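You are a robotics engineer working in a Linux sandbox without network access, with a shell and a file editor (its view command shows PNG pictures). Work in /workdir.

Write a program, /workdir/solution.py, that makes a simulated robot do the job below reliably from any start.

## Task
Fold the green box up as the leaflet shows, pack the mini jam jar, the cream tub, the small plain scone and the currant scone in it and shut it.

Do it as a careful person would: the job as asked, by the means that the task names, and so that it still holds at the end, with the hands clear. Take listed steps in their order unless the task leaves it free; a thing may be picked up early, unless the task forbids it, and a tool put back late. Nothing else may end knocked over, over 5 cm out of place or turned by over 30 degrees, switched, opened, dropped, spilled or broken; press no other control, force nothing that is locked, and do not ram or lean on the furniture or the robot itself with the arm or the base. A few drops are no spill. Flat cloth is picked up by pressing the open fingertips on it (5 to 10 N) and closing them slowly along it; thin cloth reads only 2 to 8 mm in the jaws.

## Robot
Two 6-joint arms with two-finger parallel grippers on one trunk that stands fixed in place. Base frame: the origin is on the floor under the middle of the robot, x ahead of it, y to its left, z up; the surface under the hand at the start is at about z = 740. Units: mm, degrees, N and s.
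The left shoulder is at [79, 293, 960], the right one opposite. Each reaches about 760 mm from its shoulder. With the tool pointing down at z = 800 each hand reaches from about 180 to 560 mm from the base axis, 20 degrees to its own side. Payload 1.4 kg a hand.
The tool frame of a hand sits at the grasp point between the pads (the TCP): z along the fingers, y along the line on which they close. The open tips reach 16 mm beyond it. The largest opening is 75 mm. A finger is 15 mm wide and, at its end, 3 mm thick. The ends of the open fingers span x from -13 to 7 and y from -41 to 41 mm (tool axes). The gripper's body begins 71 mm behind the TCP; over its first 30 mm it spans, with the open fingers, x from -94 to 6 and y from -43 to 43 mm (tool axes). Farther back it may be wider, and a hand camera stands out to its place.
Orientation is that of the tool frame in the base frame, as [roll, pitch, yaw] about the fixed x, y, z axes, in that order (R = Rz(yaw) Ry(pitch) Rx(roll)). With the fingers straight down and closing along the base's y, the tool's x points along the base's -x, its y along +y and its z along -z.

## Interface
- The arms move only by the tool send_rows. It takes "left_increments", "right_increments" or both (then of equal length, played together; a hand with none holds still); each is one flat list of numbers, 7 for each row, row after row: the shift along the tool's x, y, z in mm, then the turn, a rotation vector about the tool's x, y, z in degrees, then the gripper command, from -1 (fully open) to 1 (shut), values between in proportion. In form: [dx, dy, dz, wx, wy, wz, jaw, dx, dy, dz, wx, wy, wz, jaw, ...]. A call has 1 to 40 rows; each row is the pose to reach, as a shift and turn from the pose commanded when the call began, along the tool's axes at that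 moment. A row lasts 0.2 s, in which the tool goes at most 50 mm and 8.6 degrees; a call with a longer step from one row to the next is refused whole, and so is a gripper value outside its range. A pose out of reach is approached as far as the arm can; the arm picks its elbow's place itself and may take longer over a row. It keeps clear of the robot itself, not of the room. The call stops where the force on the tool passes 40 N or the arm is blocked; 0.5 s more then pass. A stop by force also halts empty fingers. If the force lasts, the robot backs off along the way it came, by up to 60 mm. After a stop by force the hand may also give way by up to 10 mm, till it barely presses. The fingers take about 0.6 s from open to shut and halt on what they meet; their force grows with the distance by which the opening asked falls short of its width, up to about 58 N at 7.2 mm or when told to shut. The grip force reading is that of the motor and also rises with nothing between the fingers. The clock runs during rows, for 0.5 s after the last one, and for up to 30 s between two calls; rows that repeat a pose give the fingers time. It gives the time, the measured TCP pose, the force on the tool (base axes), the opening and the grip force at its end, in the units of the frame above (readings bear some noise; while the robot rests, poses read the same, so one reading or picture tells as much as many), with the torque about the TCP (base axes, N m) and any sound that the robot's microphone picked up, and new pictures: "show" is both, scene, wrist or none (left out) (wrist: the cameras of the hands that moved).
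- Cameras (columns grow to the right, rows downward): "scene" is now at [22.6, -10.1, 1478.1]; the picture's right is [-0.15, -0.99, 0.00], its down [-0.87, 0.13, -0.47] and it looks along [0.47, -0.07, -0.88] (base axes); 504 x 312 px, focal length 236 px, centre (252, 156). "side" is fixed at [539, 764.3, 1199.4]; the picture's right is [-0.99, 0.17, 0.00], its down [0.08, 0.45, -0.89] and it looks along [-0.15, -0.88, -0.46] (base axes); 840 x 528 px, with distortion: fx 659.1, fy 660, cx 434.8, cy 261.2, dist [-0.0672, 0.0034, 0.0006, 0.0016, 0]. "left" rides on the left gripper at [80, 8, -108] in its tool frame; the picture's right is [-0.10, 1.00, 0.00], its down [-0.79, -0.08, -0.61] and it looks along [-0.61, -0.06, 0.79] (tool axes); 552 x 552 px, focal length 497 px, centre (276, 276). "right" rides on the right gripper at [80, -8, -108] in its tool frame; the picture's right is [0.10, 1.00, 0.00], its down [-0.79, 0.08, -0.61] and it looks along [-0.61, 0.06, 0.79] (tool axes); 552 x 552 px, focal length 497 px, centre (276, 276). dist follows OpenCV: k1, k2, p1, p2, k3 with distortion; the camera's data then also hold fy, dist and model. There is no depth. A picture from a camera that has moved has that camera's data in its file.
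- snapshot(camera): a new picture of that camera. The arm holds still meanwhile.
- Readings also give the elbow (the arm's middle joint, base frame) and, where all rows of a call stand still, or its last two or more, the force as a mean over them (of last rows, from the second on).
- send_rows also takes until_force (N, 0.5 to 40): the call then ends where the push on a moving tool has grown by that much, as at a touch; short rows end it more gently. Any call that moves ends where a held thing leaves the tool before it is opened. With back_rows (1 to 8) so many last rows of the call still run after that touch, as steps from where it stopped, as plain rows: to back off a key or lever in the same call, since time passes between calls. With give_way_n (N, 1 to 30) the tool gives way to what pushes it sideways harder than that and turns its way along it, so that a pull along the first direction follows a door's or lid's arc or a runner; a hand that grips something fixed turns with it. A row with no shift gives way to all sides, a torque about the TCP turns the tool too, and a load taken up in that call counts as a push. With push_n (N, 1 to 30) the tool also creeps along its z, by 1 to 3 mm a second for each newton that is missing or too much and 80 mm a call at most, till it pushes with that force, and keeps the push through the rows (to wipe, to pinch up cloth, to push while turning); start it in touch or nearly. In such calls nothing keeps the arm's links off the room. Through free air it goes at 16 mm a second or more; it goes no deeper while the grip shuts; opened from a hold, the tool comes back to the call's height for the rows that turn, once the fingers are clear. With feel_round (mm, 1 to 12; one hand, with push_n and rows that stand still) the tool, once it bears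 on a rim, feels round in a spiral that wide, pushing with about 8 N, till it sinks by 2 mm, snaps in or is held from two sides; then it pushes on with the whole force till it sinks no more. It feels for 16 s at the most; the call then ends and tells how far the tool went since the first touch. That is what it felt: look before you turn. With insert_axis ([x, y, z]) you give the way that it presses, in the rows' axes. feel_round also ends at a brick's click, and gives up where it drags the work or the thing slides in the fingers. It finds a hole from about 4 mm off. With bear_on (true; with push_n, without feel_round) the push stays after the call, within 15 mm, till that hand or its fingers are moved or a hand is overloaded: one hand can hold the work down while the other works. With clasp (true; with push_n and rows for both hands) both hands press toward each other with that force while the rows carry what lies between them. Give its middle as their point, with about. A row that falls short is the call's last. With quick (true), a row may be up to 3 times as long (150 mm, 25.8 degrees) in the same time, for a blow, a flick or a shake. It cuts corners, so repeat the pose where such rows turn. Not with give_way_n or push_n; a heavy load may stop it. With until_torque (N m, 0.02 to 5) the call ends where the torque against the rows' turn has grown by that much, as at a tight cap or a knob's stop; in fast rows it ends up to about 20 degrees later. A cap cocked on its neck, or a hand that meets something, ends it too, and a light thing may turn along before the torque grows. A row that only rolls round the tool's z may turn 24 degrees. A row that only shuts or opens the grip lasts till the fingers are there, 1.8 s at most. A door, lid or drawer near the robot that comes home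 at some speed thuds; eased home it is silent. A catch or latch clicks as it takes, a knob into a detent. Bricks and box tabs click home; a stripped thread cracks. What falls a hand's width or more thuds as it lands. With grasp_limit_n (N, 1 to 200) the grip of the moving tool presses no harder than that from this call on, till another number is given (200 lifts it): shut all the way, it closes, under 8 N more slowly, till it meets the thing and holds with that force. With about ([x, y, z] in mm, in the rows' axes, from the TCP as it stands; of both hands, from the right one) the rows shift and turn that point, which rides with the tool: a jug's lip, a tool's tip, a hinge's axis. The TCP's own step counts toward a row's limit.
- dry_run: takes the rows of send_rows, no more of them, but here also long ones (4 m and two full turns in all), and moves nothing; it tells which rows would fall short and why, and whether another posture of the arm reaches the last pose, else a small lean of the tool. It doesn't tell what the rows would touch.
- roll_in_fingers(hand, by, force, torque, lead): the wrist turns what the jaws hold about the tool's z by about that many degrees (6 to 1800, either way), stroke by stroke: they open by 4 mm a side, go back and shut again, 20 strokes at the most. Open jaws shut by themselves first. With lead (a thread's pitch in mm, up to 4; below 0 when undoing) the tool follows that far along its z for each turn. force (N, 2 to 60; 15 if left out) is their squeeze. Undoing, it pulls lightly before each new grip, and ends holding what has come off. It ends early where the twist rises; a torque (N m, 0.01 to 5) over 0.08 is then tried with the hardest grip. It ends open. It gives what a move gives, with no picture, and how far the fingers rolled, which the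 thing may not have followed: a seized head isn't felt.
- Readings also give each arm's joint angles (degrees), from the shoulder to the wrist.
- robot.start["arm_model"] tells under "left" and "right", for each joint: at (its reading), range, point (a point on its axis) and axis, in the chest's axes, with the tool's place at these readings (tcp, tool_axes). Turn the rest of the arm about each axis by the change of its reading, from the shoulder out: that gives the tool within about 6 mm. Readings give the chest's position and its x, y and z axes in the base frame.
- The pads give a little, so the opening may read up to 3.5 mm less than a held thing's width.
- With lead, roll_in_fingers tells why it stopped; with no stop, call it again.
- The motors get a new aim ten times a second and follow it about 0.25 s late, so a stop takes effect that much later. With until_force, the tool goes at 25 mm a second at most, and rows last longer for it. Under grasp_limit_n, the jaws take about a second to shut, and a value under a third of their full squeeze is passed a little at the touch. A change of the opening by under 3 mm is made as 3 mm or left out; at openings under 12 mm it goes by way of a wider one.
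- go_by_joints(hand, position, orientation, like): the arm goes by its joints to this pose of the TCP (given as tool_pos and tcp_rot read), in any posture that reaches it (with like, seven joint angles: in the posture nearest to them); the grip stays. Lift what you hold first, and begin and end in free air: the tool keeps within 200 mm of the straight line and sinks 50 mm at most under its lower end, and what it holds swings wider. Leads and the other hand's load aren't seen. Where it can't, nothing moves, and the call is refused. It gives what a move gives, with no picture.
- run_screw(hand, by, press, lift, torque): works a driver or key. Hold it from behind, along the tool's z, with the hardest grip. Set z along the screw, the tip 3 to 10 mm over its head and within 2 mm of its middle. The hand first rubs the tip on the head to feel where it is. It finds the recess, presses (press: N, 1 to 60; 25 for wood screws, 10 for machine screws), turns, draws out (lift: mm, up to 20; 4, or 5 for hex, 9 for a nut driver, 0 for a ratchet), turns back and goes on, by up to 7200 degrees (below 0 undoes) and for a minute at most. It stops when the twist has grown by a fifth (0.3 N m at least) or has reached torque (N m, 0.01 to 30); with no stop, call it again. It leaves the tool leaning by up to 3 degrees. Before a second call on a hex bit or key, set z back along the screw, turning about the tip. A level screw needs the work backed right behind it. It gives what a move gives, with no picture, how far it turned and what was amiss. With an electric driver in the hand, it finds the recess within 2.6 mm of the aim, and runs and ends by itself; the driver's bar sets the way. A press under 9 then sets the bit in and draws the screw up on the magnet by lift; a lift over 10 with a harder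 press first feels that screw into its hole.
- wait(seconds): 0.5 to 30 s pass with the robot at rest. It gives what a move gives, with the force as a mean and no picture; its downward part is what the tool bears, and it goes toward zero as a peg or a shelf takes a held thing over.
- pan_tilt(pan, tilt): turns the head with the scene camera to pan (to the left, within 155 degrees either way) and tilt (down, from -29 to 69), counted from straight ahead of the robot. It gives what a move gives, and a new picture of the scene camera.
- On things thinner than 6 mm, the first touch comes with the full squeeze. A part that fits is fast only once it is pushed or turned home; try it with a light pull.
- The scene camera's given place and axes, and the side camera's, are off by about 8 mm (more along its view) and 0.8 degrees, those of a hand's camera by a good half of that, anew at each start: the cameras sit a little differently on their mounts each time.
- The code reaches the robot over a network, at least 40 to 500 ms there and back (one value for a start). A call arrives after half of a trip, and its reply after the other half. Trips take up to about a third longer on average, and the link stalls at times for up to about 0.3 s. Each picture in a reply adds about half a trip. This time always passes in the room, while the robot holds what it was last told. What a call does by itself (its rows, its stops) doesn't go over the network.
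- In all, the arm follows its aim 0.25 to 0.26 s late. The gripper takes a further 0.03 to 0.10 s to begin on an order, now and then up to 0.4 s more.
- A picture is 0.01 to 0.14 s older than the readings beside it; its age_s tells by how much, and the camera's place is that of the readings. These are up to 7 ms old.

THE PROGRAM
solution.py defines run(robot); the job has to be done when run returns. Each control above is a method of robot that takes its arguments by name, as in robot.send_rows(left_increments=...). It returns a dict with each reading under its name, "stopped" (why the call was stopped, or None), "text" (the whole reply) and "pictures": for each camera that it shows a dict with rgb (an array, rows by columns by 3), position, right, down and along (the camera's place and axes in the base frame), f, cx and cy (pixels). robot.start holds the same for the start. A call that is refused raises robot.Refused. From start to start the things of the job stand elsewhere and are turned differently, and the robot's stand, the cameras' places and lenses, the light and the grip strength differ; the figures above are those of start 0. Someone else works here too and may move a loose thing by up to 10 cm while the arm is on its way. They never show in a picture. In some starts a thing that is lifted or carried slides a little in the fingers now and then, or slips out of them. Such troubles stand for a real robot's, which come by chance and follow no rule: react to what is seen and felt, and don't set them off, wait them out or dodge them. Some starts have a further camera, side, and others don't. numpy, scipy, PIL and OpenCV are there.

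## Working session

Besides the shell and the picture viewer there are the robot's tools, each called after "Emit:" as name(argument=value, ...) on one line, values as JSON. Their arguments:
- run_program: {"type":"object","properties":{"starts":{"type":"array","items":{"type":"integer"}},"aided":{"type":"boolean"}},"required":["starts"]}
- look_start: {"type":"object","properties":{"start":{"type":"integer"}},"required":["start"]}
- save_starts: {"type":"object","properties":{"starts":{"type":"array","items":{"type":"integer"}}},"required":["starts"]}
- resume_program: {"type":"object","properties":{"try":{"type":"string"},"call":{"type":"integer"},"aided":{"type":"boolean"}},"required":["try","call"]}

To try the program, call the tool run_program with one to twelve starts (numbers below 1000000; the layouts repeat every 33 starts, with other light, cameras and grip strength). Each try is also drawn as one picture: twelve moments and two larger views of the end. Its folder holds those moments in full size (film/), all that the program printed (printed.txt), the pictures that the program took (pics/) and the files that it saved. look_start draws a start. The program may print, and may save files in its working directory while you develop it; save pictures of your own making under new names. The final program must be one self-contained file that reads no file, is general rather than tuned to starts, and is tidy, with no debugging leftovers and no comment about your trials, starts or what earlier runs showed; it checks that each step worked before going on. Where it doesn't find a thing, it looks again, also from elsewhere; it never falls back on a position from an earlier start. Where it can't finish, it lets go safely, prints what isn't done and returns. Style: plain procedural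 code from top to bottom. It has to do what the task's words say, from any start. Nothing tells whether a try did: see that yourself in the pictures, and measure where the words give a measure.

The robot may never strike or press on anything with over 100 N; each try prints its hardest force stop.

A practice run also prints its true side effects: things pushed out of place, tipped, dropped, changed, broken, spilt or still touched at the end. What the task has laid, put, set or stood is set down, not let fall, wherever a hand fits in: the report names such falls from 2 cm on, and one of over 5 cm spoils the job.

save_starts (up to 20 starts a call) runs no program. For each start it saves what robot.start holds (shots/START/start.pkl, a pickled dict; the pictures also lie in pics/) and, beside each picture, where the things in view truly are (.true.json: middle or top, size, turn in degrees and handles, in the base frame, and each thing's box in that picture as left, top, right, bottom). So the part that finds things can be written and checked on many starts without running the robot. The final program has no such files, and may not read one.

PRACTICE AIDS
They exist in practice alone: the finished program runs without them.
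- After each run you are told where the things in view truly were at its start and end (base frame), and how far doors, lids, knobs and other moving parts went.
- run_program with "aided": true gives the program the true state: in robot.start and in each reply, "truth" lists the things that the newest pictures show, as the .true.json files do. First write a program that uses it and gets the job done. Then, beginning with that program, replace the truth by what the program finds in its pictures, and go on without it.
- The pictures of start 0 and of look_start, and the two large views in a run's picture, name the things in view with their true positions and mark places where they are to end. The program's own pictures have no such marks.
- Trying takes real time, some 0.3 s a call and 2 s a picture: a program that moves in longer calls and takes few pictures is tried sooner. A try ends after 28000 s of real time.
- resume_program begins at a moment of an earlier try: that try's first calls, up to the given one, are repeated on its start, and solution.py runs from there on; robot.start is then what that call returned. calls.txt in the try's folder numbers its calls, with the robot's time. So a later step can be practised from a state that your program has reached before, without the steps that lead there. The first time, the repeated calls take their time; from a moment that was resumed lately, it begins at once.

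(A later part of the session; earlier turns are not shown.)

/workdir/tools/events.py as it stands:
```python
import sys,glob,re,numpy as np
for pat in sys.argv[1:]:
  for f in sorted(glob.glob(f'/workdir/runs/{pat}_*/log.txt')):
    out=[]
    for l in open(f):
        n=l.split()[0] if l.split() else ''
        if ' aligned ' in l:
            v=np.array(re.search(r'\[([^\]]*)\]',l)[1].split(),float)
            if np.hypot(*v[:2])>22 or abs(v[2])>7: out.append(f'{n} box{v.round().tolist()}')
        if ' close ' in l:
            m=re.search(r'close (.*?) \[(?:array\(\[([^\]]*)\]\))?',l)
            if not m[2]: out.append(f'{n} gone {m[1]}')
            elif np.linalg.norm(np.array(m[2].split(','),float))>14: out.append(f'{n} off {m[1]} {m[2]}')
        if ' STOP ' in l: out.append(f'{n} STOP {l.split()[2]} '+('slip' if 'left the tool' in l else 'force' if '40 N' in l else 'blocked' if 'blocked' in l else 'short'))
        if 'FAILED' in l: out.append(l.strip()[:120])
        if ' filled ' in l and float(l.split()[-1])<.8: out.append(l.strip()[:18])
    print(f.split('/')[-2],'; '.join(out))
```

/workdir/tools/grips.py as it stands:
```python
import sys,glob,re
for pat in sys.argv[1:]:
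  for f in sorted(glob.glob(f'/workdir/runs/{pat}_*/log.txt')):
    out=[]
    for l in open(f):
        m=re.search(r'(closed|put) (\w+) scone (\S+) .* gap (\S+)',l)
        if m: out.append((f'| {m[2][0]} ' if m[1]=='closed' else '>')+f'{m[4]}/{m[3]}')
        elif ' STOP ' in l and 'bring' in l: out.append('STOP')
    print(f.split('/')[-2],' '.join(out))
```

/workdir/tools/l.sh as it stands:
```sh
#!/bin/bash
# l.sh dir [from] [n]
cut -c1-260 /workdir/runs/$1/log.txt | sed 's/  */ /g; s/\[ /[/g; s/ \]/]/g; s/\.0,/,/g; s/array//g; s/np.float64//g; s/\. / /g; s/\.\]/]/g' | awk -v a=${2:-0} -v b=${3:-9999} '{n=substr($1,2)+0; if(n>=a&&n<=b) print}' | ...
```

```bash
cd /workdir; python3 tools/events.py 124 | cut -c1-420; python3 tools/grips.py 124 | cut -c1-200; echo; tail -22 runs/124_start2207/log.txt | cut -c1-260; echo; grep -E "scone|STOP|feel|carry|thud" runs/124_start2212/log.txt | grep -v spotted | cut -c1-200
```

```text
124_start2205 
124_start2206 #354 STOP grip/bring slip
124_start2207 #397 STOP pick/travel blocked; #398 STOP pick/travel blocked; #398 FAILED <run_path>.Failed: the right hand's way is barred ['run:2286', 'pack:2050', 'pack_next:2017', 'pick:1244', '
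124_start2208 #370 STOP grip/set_jaws slip
124_start2209 
124_start2210 
124_start2211 #83 STOP carry/bring slip; #100 STOP grip/set_jaws slip; #101 STOP grip/set_jaws slip; #102 STOP grip/bring slip; #422 STOP grip/set_jaws slip
124_start2212 #83 STOP grip/set_jaws slip; #97 STOP bring_blank/drag blocked; #98 STOP bring_blank/drag blocked; #142 STOP bring_blank/drag short; #143 STOP bring_blank/drag blocked; #144 STOP bring_blank/drag blocked
124_start2213 
124_start2214 #357 STOP grip/set_jaws slip
124_start2215 
124_start664 #133 STOP fold_first_ear/draw_up_ear force
124_start2205 | s 42.0/3.3 >42.0/3.3 | f 42.0/2.6 >42.0/3.1
124_start2206 | f 42.0/3.0 >42.0/3.2 | f 42.1/3.4 STOP >41.3/4.3 | s 42.8/2.3 >42.8/2.4
124_start2207 | f 42.0/3.0 >42.0/2.5 | s 42.0/2.7 >41.8/3.1 | s 41.8/2.9 >41.8/2.4 | f 43.5/2.1 >43.5/1.9
124_start2208 | f 42.0/2.8 >42.0/3.5 | f 42.1/2.7 >42.1/2.7 | s 40.3/4.5 >40.3/4.8
124_start2209 | f 41.8/3.3 >41.8/2.6 | s 42.9/2.8 >42.9/1.9 | f 41.8/2.6 >41.8/2.1 | s 41.8/3.7 >41.8/2.8
124_start2210 | f 43.5/2.3 >43.5/2.1 | s 42.0/2.6 >42.0/2.8 | f 42.0/3.1 >42.0/3.0 | s 41.7/2.5 >41.7/2.4
124_start2211 | f 41.9/3.0 >41.9/3.0 | s 41.9/3.9 STOP >32.7/0.1 | s 41.5/3.2 STOP >41.5/3.0 | f 41.9/2.7 >41.7/2.8 | s 41.5/2.9 >41.5/2.7
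124_start2212 | f 42.0/3.2 >41.6/2.7 | f 41.3/3.1 >41.3/4.2 STOP STOP STOP STOP STOP | s 43.0/2.9 >43.0/1.7 | f 42.0/2.7 >42.0/2.7
124_start2213 | f 41.9/2.8 >41.9/3.4 | s 42.0/3.1 >41.9/2.9 | f 43.4/2.7 >43.4/2.6
124_start2214 | f 43.5/2.5 >43.5/2.1 | s 41.3/3.0 >41.3/3.4
124_start2215 | s 42.4/3.3 >42.0/3.3 | s 42.0/3.2 >42.0/2.9 | f 42.0/3.0 >42.0/3.7
124_start664 | s 42.1/3.4 >42.1/2.9 | s 42.1/2.7 >42.1/3.2 | f 41.8/3.1 >41.8/3.2

#377 CMP  [-169.4  387.2    0.5] d[-3.4  6.2 -0.5] Fr=88? Ba=90? lOu=90 lTo=90/81 lIn=90/98 lFrEa=90 lBaEa=90 rOu=90? rTo=90? rIn=90? rFrEa=90? rBaEa=90?
#378 spotted {'jar': array([267., 356.]), 'tub': array([451., 336.]), 'first scone': array([-520.,  630.]), 'second scone': array([368., 405.])} []
#378 grasp first scone 4.5 left 21 44
#380 close first scone [array([ 2.4, -1.6])] [array([-517.6,  628.2])]
#382 there first scone 0.76 0.76
#384 closed first scone 2.1 l tip [-347.3  248.    12.2] err [ 0.8 -0.5  0.2] F [ 0.  -0.8  0.9] gap 43.5 
#385 carry 40 0 295 1.0
#387 aligned [-1.5  3.  -1.2] []
#387 CMP  [-169.1  387.2    0.5] d[-3.1  6.2 -0.5] Fr=88 Ba=90? lOu=89 lTo=90/81 lIn=90/98 lFrEa=90 lBaEa=90 rOu=89? rTo=90? rIn=90? rFrEa=90? rBaEa=90?
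#390 put first scone 1.9 l tip [-41.7  28.8  15.5] err [ 0.3 -0.3  0.5] F [ 0.1 -0.2  1.9] gap 43.5 
#395 aligned [-3.   4.5 -0.8] []
#395 CMP  [-169.2  387.2    0.5] d[-3.2  6.2 -0.5] Fr=88? Ba=90? lOu=89 lTo=90/81 lIn=90/98 lFrEa=90 lBaEa=90 rOu=88? rTo=90? rIn=90? rFrEa=90? rBaEa=90?
#395 filled 1.0
#395 SAVED packed1
#396 spotted {'jar': array([267., 356.]), 'tub': array([451., 336.]), 'second scone': array([369., 405.])} []
#396 grasp tub 5.3 right -74 44
#397 EXTRA {'the right forearm leant on something, up to 18 N': '', 'stopped in row 12 (right hand)': 'the arm was blocked; the commanded pose is now the measured one'}
#397 STOP pick/travel stopped in row 12 (right hand): the arm was blocked; the commanded pose is now the measured one []
#398 EXTRA {'the right forearm leant on something, up to 10 N': '', 'stopped in row 3 (right hand)': 'the arm was blocked; the commanded pose is now the measured one'}
#398 STOP pick/travel stopped in row 3 (right hand): the arm was blocked; the commanded pose is now the measured one []
#398 FAILED <run_path>.Failed: the right hand's way is barred ['run:2286', 'pack:2050', 'pack_next:2017', 'pick:1244', 'travel:978']
#398 SAVED failed

#40 carry 40 0 220 1.0
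#55 carry 40 0 37 1.0
#62 grasp first scone 3.6 left 37 32
#64 close first scone [array([ 1.8, -2.3])] [array([-410.8,  429. ])]
#66 there first scone 0.58 0.59
#68 closed first scone 3.2 l tip [196.3 -98.4  10.3] err [ 0.5 -1.3 -1.7] F [-0.8  1.5  2.1] gap 42.0 
#69 park first scone [-16. 436.] 43.0 32
#69 carry 40 0 398 1.0
#72 put first scone 2.7 l tip [-90.  180.5  13.5] err [ 2.3 -0.3  2.5] F [ 0.1 -0.8  1.3] gap 41.6 
#76 grasp first scone 2.5 right 41 22
#79 close first scone [array([-0.9,  1.7])] [array([-20.3, 433.5])]
#81 there first scone 0.63 0.63
#83 STOP grip/set_jaws stopped in row 6 (right hand): the held thing left the tool; the commanded pose is now the measured one []
#84 closed first scone 3.1 r tip [-80.1 177.9  10.9] err [-0.6 -1.3 -1.1] F [ 1.5 -3.7  0.4] gap 41.3 
#85 park first scone [464. 508.] 27.0 22
#85 carry 66 0 490 3.0
#88 put first scone 4.2 r tip [-474.1  472.8   10.1] err [ 1.5 -2.2 -0.9] F [-0.2 -0.1  1.1] gap 41.3 
#97 STOP bring_blank/drag stopped in row 13 (right hand): the arm was blocked (hand on something outside); the commanded pose is now the measured one []
#98 STOP bring_blank/drag stopped in row 6 (right hand): the arm was blocked (hand on something outside); the commanded pose is now the measured one []
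#142 STOP bring_blank/drag None ['right hand out of reach, approached as far as the arm can: row 22 (row 22: the arm would meet the other arm; short by 5.0 mm and 1.0 degrees)']
#143 STOP bring_blank/drag stopped in row 3 (left hand): the arm was blocked (arm near the other arm); the commanded pose is now the measured one []
#144 STOP bring_blank/drag stopped in row 6 (left hand): the arm was blocked (arm near the other arm); the commanded pose is now the measured one []
#414 grasp second scone 4.5 left 9 44
#416 close second scone [array([ 0.6, -2.4])] [array([-393.5,  662. ])]
#418 there second scone 0.37 0.38
#420 closed second scone 2.9 l tip [-391.8  271.3   11.5] err [ 0.5 -1.1 -0.5] F [-0.4 -0.1  0.4] gap 43.0 
#421 carry 40 0 337 1.0
#426 put second scone 1.7 l tip [-41.   28.2  16.2] err [ 1.  -0.9  1.2] F [-1.3 -1.   2.8] gap 43.0 
#445 carry 40 0 154 1.0
#464 carry 40 0 209 1.0
#475 grasp first scone 2.5 right -20 24
#478 close first scone [array([-1.4, -2.9])] [array([463.9, 505.4])]
#480 there first scone 0.68 0.68
#482 closed first scone 2.7 r tip [467.7 123.4   9.7] err [-0.7 -1.2 -2.3] F [ 0.4 -0.8  1.1] gap 42.0 
#483 carry 40 0 285 1.0
#488 put first scone 2.7 r tip [-15.7 -22.5  15. ] err [ 0.3 -1.1 -0. ] F [0.3 1.3 1. ] gap 42.0 
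```

```bash
cd /workdir && grep -E "pair|dragged|spotted|CMP|ROOM|room" runs/124_start2212/log.txt | sed -n 8,75p | sed 's/array//g; s/  */ /g' | cut -c1-190; ls runs/124_start2212/ runs/124_start2212/pics | head -20; cat tools/f.sh
```

```text
#32 CMP [-204. 500.3 -134.6] d[ -1. 1.3 -359.6]
#33 spotted {'jar': ([194., 410.]), 'tub': ([315., 518.]), 'first scone': ([-413., 431.]), 'second scone': ([-397., 666.])} []
#47 spotted {'jar': ([412., 408.]), 'tub': ([315., 518.]), 'first scone': ([-413., 431.]), 'second scone': ([-396., 667.])} []
#62 spotted {'jar': ([412., 408.]), 'tub': ([352., 516.]), 'first scone': ([-413., 431.]), 'second scone': ([-396., 666.])} []
#76 spotted {'jar': ([412., 408.]), 'tub': ([352., 516.]), 'first scone': ([-19., 432.]), 'second scone': ([-396., 666.])} []
#94 spotted {'jar': ([412., 408.]), 'tub': ([353., 516.]), 'first scone': ([461., 507.]), 'second scone': ([-396., 666.])} []
#94 pair [([-328., 391., 3., 0., -25., 0.]), ([-85., 614., 3., 0., 29., -37.])]
#99 dragged [-204. 500.3 -134.6] -> [-191.8 489.2 -119.6]
#105 CMP [-175.5 485.6 -123. ] d[ -0.5 1.6 -360. ]
#106 spotted {'jar': ([412., 408.]), 'tub': ([353., 516.]), 'first scone': ([461., 507.]), 'second scone': ([-396., 665.])} []
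#106 pair [([-230., 526., 3., 0., -25., 0.]), ([-20., 373., 3., 0., 25., 0.])]
#110 dragged [-175.5 485.6 -123. ] -> [-165.4 474.9 -107.6]
#112 CMP [-165.7 477.3 -112.7] d[ -0.7 0.3 -359.7]
#113 spotted {'jar': ([412., 408.]), 'tub': ([353., 516.]), 'first scone': ([463., 507.]), 'second scone': ([-396., 665.])} []
#113 pair [([-226., 507., 3., 0., -25., 0.]), ([ 8., 395., 3., 0., 25., 0.])]
#117 dragged [-165.7 477.3 -112.7] -> [-156.9 467.7 -98.6]
#119 CMP [-156.2 471.3 -102.6] d[ -0.2 0.3 -359.6]
#120 spotted {'jar': ([412., 408.]), 'tub': ([353., 516.]), 'first scone': ([463., 507.]), 'second scone': ([-396., 665.])} []
#120 pair [([-221., 491., 3., 0., -25., 0.]), ([ 30., 421., 3., 0., 25., 0.])]
#124 dragged [-156.2 471.3 -102.6] -> [-147.4 461.2 -88. ]
#126 CMP [-148.3 465.6 -92.9] d[ -0.3 0.6 -359.9]
#127 spotted {'jar': ([413., 408.]), 'tub': ([354., 516.]), 'first scone': ([463., 507.]), 'second scone': ([-396., 665.])} []
#127 pair [([-215., 475., 3., 0., -25., 0.]), ([ 44., 447., 3., 0., 25., 0.])]
#131 dragged [-148.3 465.6 -92.9] -> [-139.4 454.7 -77.5]
#133 CMP [-141.1 459.9 -83.2] d[-0.1 -0.1 -0.2]
#134 spotted {'jar': ([414., 408.]), 'tub': ([354., 516.]), 'first scone': ([464., 507.]), 'second scone': ([-395., 665.])} []
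#134 pair [([-207., 460., 3., 0., -25., 0.]), ([ 52., 478., 3., 0., 20., -25.])]
#138 dragged [-141.1 459.9 -83.2] -> [-133.4 437.9 -69.4]
#140 CMP [-140.1 453.7 -74.7] d[-0.1 -0.3 0.3]
#141 spotted {'jar': ([415., 408.]), 'tub': ([355., 517.]), 'first scone': ([465., 507.]), 'second scone': ([-395., 665.])} []
#141 pair [([-177., 622., 3., 0., -29., -20.]), ([-107., 299., 3., 90., 4., 12.])]
#146 dragged [-140.1 453.7 -74.7] -> [-131.1 419. -59.8]
#152 CMP [-137. 434.2 -64.9] d[1. 0.2 0.1]
#153 spotted {'jar': ([416., 409.]), 'tub': ([356., 517.]), 'first scone': ([465., 508.]), 'second scone': ([-395., 664.])} []
#153 pair [([-202., 593., 3., 0., -28., -15.]), ([-75., 288., 3., 90., 0., 15.])]
#157 dragged [-137. 434.2 -64.9] -> [-128.6 403.4 -51.9]
#159 CMP [-127.1 403.1 -48.4] d[ 0.9 1.1 -0.4]
#160 spotted {'jar': ([416., 409.]), 'tub': ([356., 517.]), 'first scone': ([466., 508.]), 'second scone': ([-395., 664.])} []
#160 pair [([-231., 536., 3., 0., -25., 0.]), ([-22., 280., 3., 90., 0., 15.])]
#164 dragged [-127.1 403.1 -48.4] -> [-131.1 378.3 -36.3]
#166 CMP [-126.3 381.4 -34. ] d[0.7 0.4 0. ]
#167 spotted {'jar': ([416., 409.]), 'tub': ([356., 518.]), 'first scone': ([466., 509.]), 'second scone': ([-395., 664.])} []
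#167 pair [([-262., 480., 3., 0., -25., 0.]), ([ 5., 285., 3., 90., 0., 15.])]
#171 dragged [-126.3 381.4 -34. ] -> [-115.9 375.6 -22.6]
#173 CMP [-115.8 376.6 -20.8] d[0.2 0.6 0.2]
#174 spotted {'jar': ([416., 410.]), 'tub': ([356., 518.]), 'first scone': ([467., 509.]), 'second scone': ([-394., 664.])} []
#174 pair [([-268., 441., 3., 0., -25., 0.]), ([ 36., 312., 3., 0., 25., 0.])]
#178 dragged [-115.8 376.6 -20.8] -> [-117.4 376.3 -10.4]
#180 CMP [-119.2 376.9 -10.1] d[-0.2 0.9 -0.1]
#181 spotted {'jar': ([416., 410.]), 'tub': ([356., 518.]), 'first scone': ([466., 509.]), 'second scone': ([-395., 664.])} []
#181 pair [([-281., 406., 3., 0., -25., 0.]), ([ 43., 343., 3., 0., 25., 0.])]
#185 dragged [-119.2 376.9 -10.1] -> [-119.1 388.4 -5.1]
#187 CMP [-120. 385.4 -5.5] d[-0. 0.4 -0.5]
#188 spotted {'jar': ([416., 410.]), 'tub': ([356., 518.]), 'first scone': ([466., 509.]), 'second scone': ([-395., 664.])} []
#188 pair [([-289., 401., 3., 0., -25., 0.]), ([ 39., 364., 3., 0., 25., 0.])]
#192 dragged [-120. 385.4 -5.5] -> [-95. 400. 0.]
#194 CMP [-95.1 401. 1.3] d[-0.1 1. 0.3]
#195 CMP [-95.2 401. 1.3] d[-0.2 1. 0.3]
#205 CMP [-95.5 401.6 1.3] d[-0.5 1.6 0.3]
#207 CMP [-95.2 401. 1.3] d[-0.2 1. 0.3]
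#219 CMP [-95. 400.9 1.3] d[-0. 0.9 0.3]
#221 CMP [-95.1 400.7 1.2] d[-0.1 0.7 0.2]
#222 spotted {'jar': ([416., 408.]), 'tub': ([356., 517.]), 'first scone': ([467., 508.]), 'second scone': ([-394., 665.])} []
#228 CMP [-94.9 400.9 1.3] d[0.1 0.9 0.3]
#235 CMP [-95.1 401. 1.3] d[-0.1 1. 0.3] rBaEa=14?
#242 CMP [-95.2 401.3 1.4] d[-0.2 1.3 -0.6] rBaEa=90
#253 CMP [-95.5 401.3 1.5] d[ 0.5 0.1 -0.5] Fl=14 Ba=14 rBaEa=90
#259 CMP [-95.3 401.7 1.8] d[-0.3 -0.3 -0.2] Fr=21 Ba=13 rBaEa=90
runs/124_start2212/:
cal.pkl
calls.txt
entered.pkl
film
film.png
fold_first_ear.pkl
fold_front_wall.pkl
fold_left.pkl
fold_right.pkl
folded.pkl
laid_out.pkl
lock_sides.pkl
log.txt
moves.txt
one.pkl
packed.pkl
packed1.pkl
packed2.pkl
packed3.pkl
#!/bin/bash
/workdir/tools/l.sh "$@" | grep -v 'spotted\|close \|SAVED p\|TEXT\|aligned.*\[\]$' | sed 's/ [lr]\(Ou\|To\|In\|FrEa\|BaEa\)=\(8[5-9]\|9[0-9]\)?\?\( \|$\)/ /g' | cut -c1-250
```

View /workdir/runs/124_start2212/film.png

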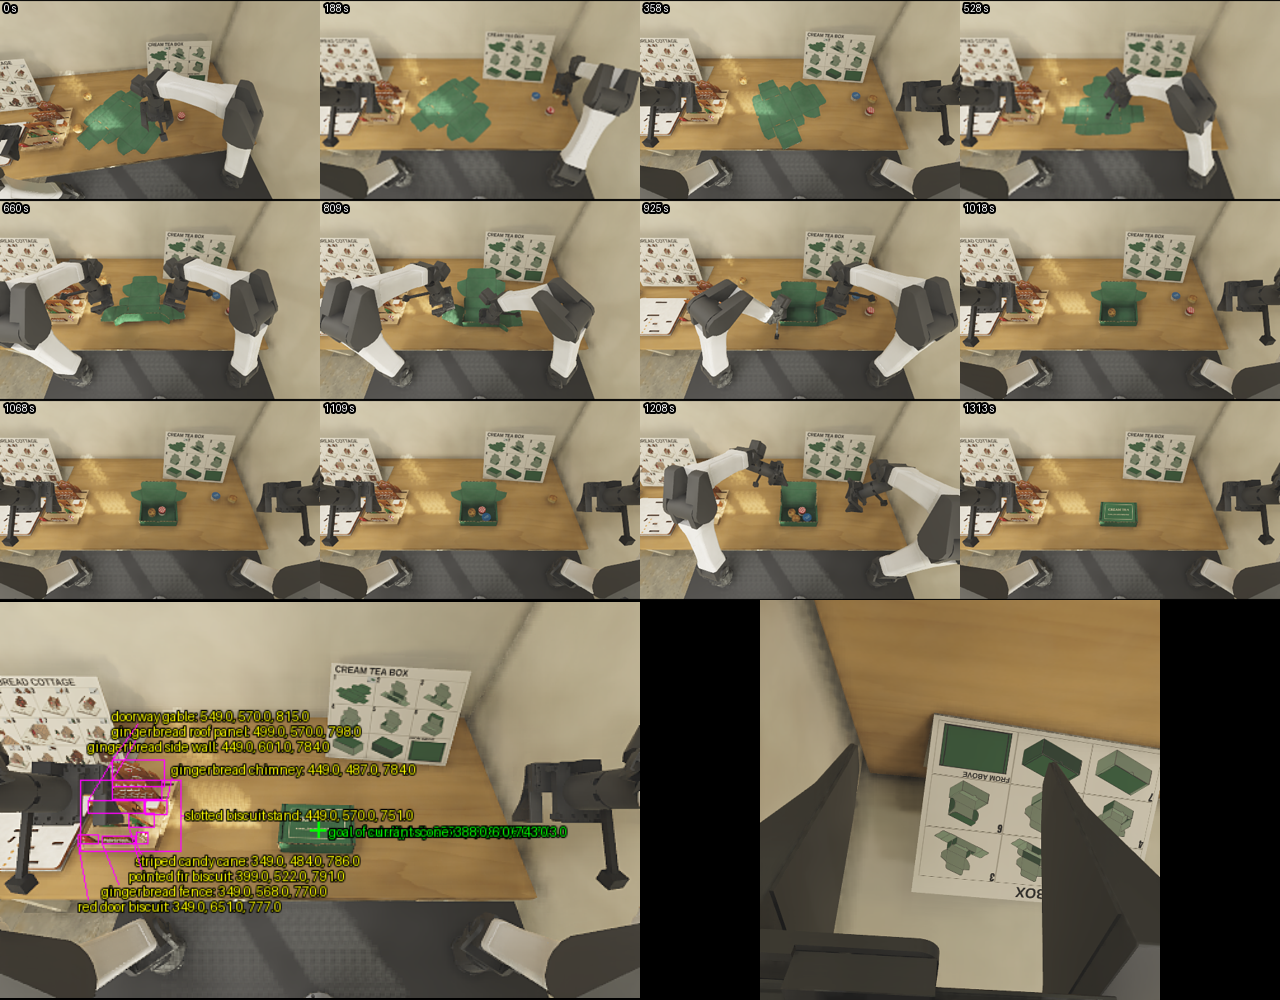

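```bash
cd /workdir && tools/f.sh 124_start2212 412 575 | grep -v "CMP\|EXTRA" | cut -c1-170 | head -90; ls runs/124_start2212/pics | grep png | tail -42 | tr '\n' ' '
```

```text
#414 grasp second scone 4.5 left 9 44
#418 there second scone 0.37 0.38
#420 closed second scone 2.9 l tip [-391.8 271.3 11.5] err [0.5 -1.1 -0.5] F [-0.4 -0.1 0.4] gap 43.0 
#421 carry 40 0 337 1.0
#426 put second scone 1.7 l tip [-41 28.2 16.2] err [1 -0.9 1.2] F [-1.3 -1 2.8] gap 43.0 
#431 filled 1.0
#432 grasp jar 3.3 right -18 44
#436 there jar 0.0 0.0
#438 grasp jar 4.5 right 15 44
#442 there jar 0.9 0.9
#444 closed jar 18.7 r tip [339.5 79.2 10] err [-1.5 -2.3 -2] F [0.9 0.4 2.1] gap 42.3 
#445 carry 40 0 154 1.0
#450 put jar 18.3 r tip [19.2 25.5 12.4] err [1.1 -3.7 -2.6] F [1.6 -2 3.2] gap 42.3 
#455 filled 1.0
#456 grasp tub 2.4 right -7 24
#461 there tub 0.93 0.93
#463 closed tub 13.0 r tip [358.7 133.9 10.9] err [-1.3 -1.5 -1.1] F [0.2 -0.5 2.2] gap 50.8 
#464 carry 40 0 209 1.0
#469 put tub 12.7 r tip [44.4 -22.5 15.4] err [0.4 -1.2 0.4] F [0.2 0.1 2.2] gap 50.8 
#474 filled 1.0
#475 grasp first scone 2.5 right -20 24
#480 there first scone 0.68 0.68
#482 closed first scone 2.7 r tip [467.7 123.4 9.7] err [-0.7 -1.2 -2.3] F [0.4 -0.8 1.1] gap 42.0 
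#483 carry 40 0 285 1.0
#488 put first scone 2.7 r tip [-15.7 -22.5 15] err [0.3 -1.1 -0] F [0.3 1.3 1] gap 42.0 
#493 filled 1.0
#496 tuck r tip [55.2 62.2 216.2] err [0.2 0.6 -3.3] F [0.9 0.6 1.2] gap 2.1 
#504 aligned [4.5 1.5 0] [('left wing', 97, 96)]
#507 tuck l tip [-54.7 64.1 217] err [0.3 0.6 -2.5] F [-0.3 -0.1 0.3] gap 2.1 
#516 aligned [-6 -1.5 -0.5] [('right wing', 97, 96)]
#522 aligned [4.5 1.5 -0.2] [('lid', -2, 3), ('tuck', 40, 39)]
#522 SAVED wings
#535 aligned [-4.5 3 -0.2] [('lid', 0, 0), ('tuck', 57, 57)]
#535 SAVED tuck
#538 (([0 , 0.2, -2]), ([0., 0., 0])) r tip [36.1 24.7 199] err [1.2 5.2 0.2] F [-0.9 3 1.6] gap 43.8 
#539 (([0 , 0.2, -2]), ([-0.1, -0.4, 0.1])) r tip [36.1 19.9 198.2] err [1.1 0.4 -0.6] F [-0.4 2 -0.6] gap 43.8 
#540 (([0 , 0.7, -2.5]), ([-0.2, -0.5, 0.1])) r tip [36 13.6 191.6] err [1.1 6.1 4] F [-1.4 5 3.8] gap 43.4 
#541 (([0 , 0.7, -2.5]), ([-0.5, -0.8, -0.3])) r tip [35.7 9.7 188.9] err [0.8 2.2 1.4] F [0 3 4.3] gap 43.4 
#542 (([0 , 1.1, -2.7]), ([-0.6, -0.9, -0.5])) r tip [35.6 2.5 182.8] err [0.7 4.5 4.1] F [-1.7 3.9 5.5] gap 40.2 
#543 (([0 , 1.1, -2.7]), ([-0.9, -1.2, -1])) r tip [35.6 -3.3 177.8] err [0.6 -1.3 -0.9] F [1.4 -1.1 2.9] gap 40.2 
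#544 (([0 , 1.5, -2.9]), ([-0.9, -1.1, -1])) r tip [35.7 -9.7 172.1] err [0.7 0.2 2.9] F [0.1 3.1 4.8] gap 40.6 
#545 (([0., 2., -3]), ([-1.1, -1 , -1.5])) r tip [35.8 -18.3 162.5] err [0.8 -1.9 3.2] F [1.3 -0.7 6.4] gap 37.4 
#546 (([0.1, 2.3, -3]), ([-1.3, -0.6, -2.2])) r tip [35.6 -28.7 151.5] err [0.5 -5.7 -0] F [0.1 0.1 5.1] gap 34.6 
#547 (([0.1, 2.3, -3]), ([-1.4, -0 , -2.5])) r tip [36.6 -28 151.3] err [1.5 -5 -0.2] F [1 -2.8 6] gap 34.6 
#548 (([0.1, 2.3, -3]), ([-1.6, 0.5, -2.9])) r tip [36.1 -27.4 150.4] err [1 -4.4 -1.1] F [1.6 -3.3 5.8] gap 34.6 
#549 (([0.1, 2.6, -2.8]), ([-1.6, 0.9, -3])) r tip [36.9 -32.2 141] err [1.8 -3.4 -2.1] F [1.6 -4.3 5.3] gap 34.6 
#550 (([0.1, 2.9, -2.7]), ([-1.7, 1.1, -2.9])) r tip [36.6 -37.1 132.5] err [1.6 -3.3 -2] F [1.5 -2.6 6.3] gap 34.6 
#551 (([0.1, 3.2, -2.5]), ([-1.8, 1.4, -2.7])) r tip [33.7 -37.9 122.6] err [-1.2 0.1 -3] F [1 -3.4 4.8] gap 37.8 
#552 (([0.1, 3.4, -2.2]), ([-1.5, 1.1, -2.1])) r tip [32 -33.5 119] err [-2.9 7.9 2.4] F [0.9 -1.3 3.9] gap 37.4 
#553 (([0.1, 3.4, -2.2]), ([-1.4, 0.4, -1.9])) r tip [30.7 -34.8 118.3] err [-4.1 6.7 1.7] F [3.6 -2.3 3.7] gap 37.4 
#554 (([0.1, 3.4, -2.2]), ([-1.1, -0.3, -1.6])) r tip [31 -34.9 118.2] err [-3.9 6.6 1.6] F [0 -0.1 5] gap 37.4 
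#555 (([0.1, 3.6, -2]), ([-0.8, -1 , -1.3])) r tip [31.1 -38.3 112] err [-3.8 6.9 4.2] F [-0.6 -0.3 4.9] gap 37.4 
#556 (([0.1, 3.6, -2]), ([-0.7, -1.5, -1.5])) r tip [31.1 -39.2 111.4] err [-3.7 6.1 3.7] F [1.7 -1.8 3.9] gap 37.4 
#557 (([0.1, 3.6, -2]), ([-0.5, -2 , -1.6])) r tip [31.1 -41.2 109.9] err [-3.9 4.1 2.2] F [0.8 -0.5 4.4] gap 37.4 
#558 (([0.1, 3.8, -1.7]), ([-0.3, -2.3, -1.6])) r tip [32.1 -46.2 101.1] err [-2.8 2.1 2.4] F [-2.3 -0.1 4.7] gap 37.4 
#559 (([0.1, 3.9, -1.4]), ([-0.1, -2.4, -1.8])) r tip [33 -50 90.2] err [-2 0.4 0.8] F [-3.3 -1.3 4.1] gap 40.9 
#560 (([0.1, 3.9, -1]), ([-0 , -2.4, -1.9])) r tip [32.9 -53.6 81.4] err [-2.1 -0.2 1.3] F [-0.4 -0.8 4.9] gap 42.0 
#561 (([0.1, 3.9, -0.7]), ([0.1, -2.2, -2.1])) r tip [33.9 -57.1 71.1] err [-1.1 -1.6 0.6] F [-1.1 -1.4 3.5] gap 45.1 
#561 SAVED entered
#562 over r tip [35.3 -15.4 93.1] err [0.3 1.1 0.4] F [2.1 -2.6 2.5] gap 51.4 
#563 77.0 r tip [35.3 -12.3 88.1] err [0.4 5.8 0.9] F [-1.1 3 1.4] gap 74.9 
#564 85 r tip [35.1 -16.2 76.8] err [0.2 3.9 0.8] F [0 1.5 3.9] gap 74.9 
#565 90 r tip [35.9 -17.8 67.8] err [1 2.6 -1] F [4.1 -0.9 4.8] gap 74.9 
#566 90 r tip [36.1 -18.2 66.8] err [1.2 2.2 -2] F [-0.7 2.5 8.1] gap 74.9 
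#572 aligned [-4.5 -0.8 0] [('lid', 90, 90), ('tuck', 66, 84)]
#573 SAVED shut
395_scene.png 396_right.png 404_scene.png 405_left.png 422_scene.png 423_right.png 444_scene.png 445_right.png 447_scene.png 448_scene.png 450_left.png 452_left.png 457_scene.png 465_scene.png 466_scene.png 468_right.png 470_right.png 472_scene.png 474_right.png 476_right.png 481_scene.png 489_scene.png 490_scene.png 493_right.png 495_right.png 500_scene.png 508_scene.png 509_scene.png 512_right.png 514_right.png 519_scene.png 527_scene.png 537_scene.png 538_left.png 549_scene.png 550_right.png 555_scene.png 556_left.png 568_scene.png 569_right.png 605_scene.png 606_right.png 
```

```bash
cd /workdir && ls && wc -l src/*.py
```

```text
baseline_097.py
dev
exp
pics
runs
shots
solution.py
src
src_097
src_115
src_119
src_124
start0
tools
view
    56 src/a_base.py
   243 src/b_model.py
   267 src/c_move.py
   251 src/d_see.py
   128 src/e_find.py
   536 src/f_carry.py
   521 src/g_fold.py
   294 src/h_shut.py
  2296 total
```

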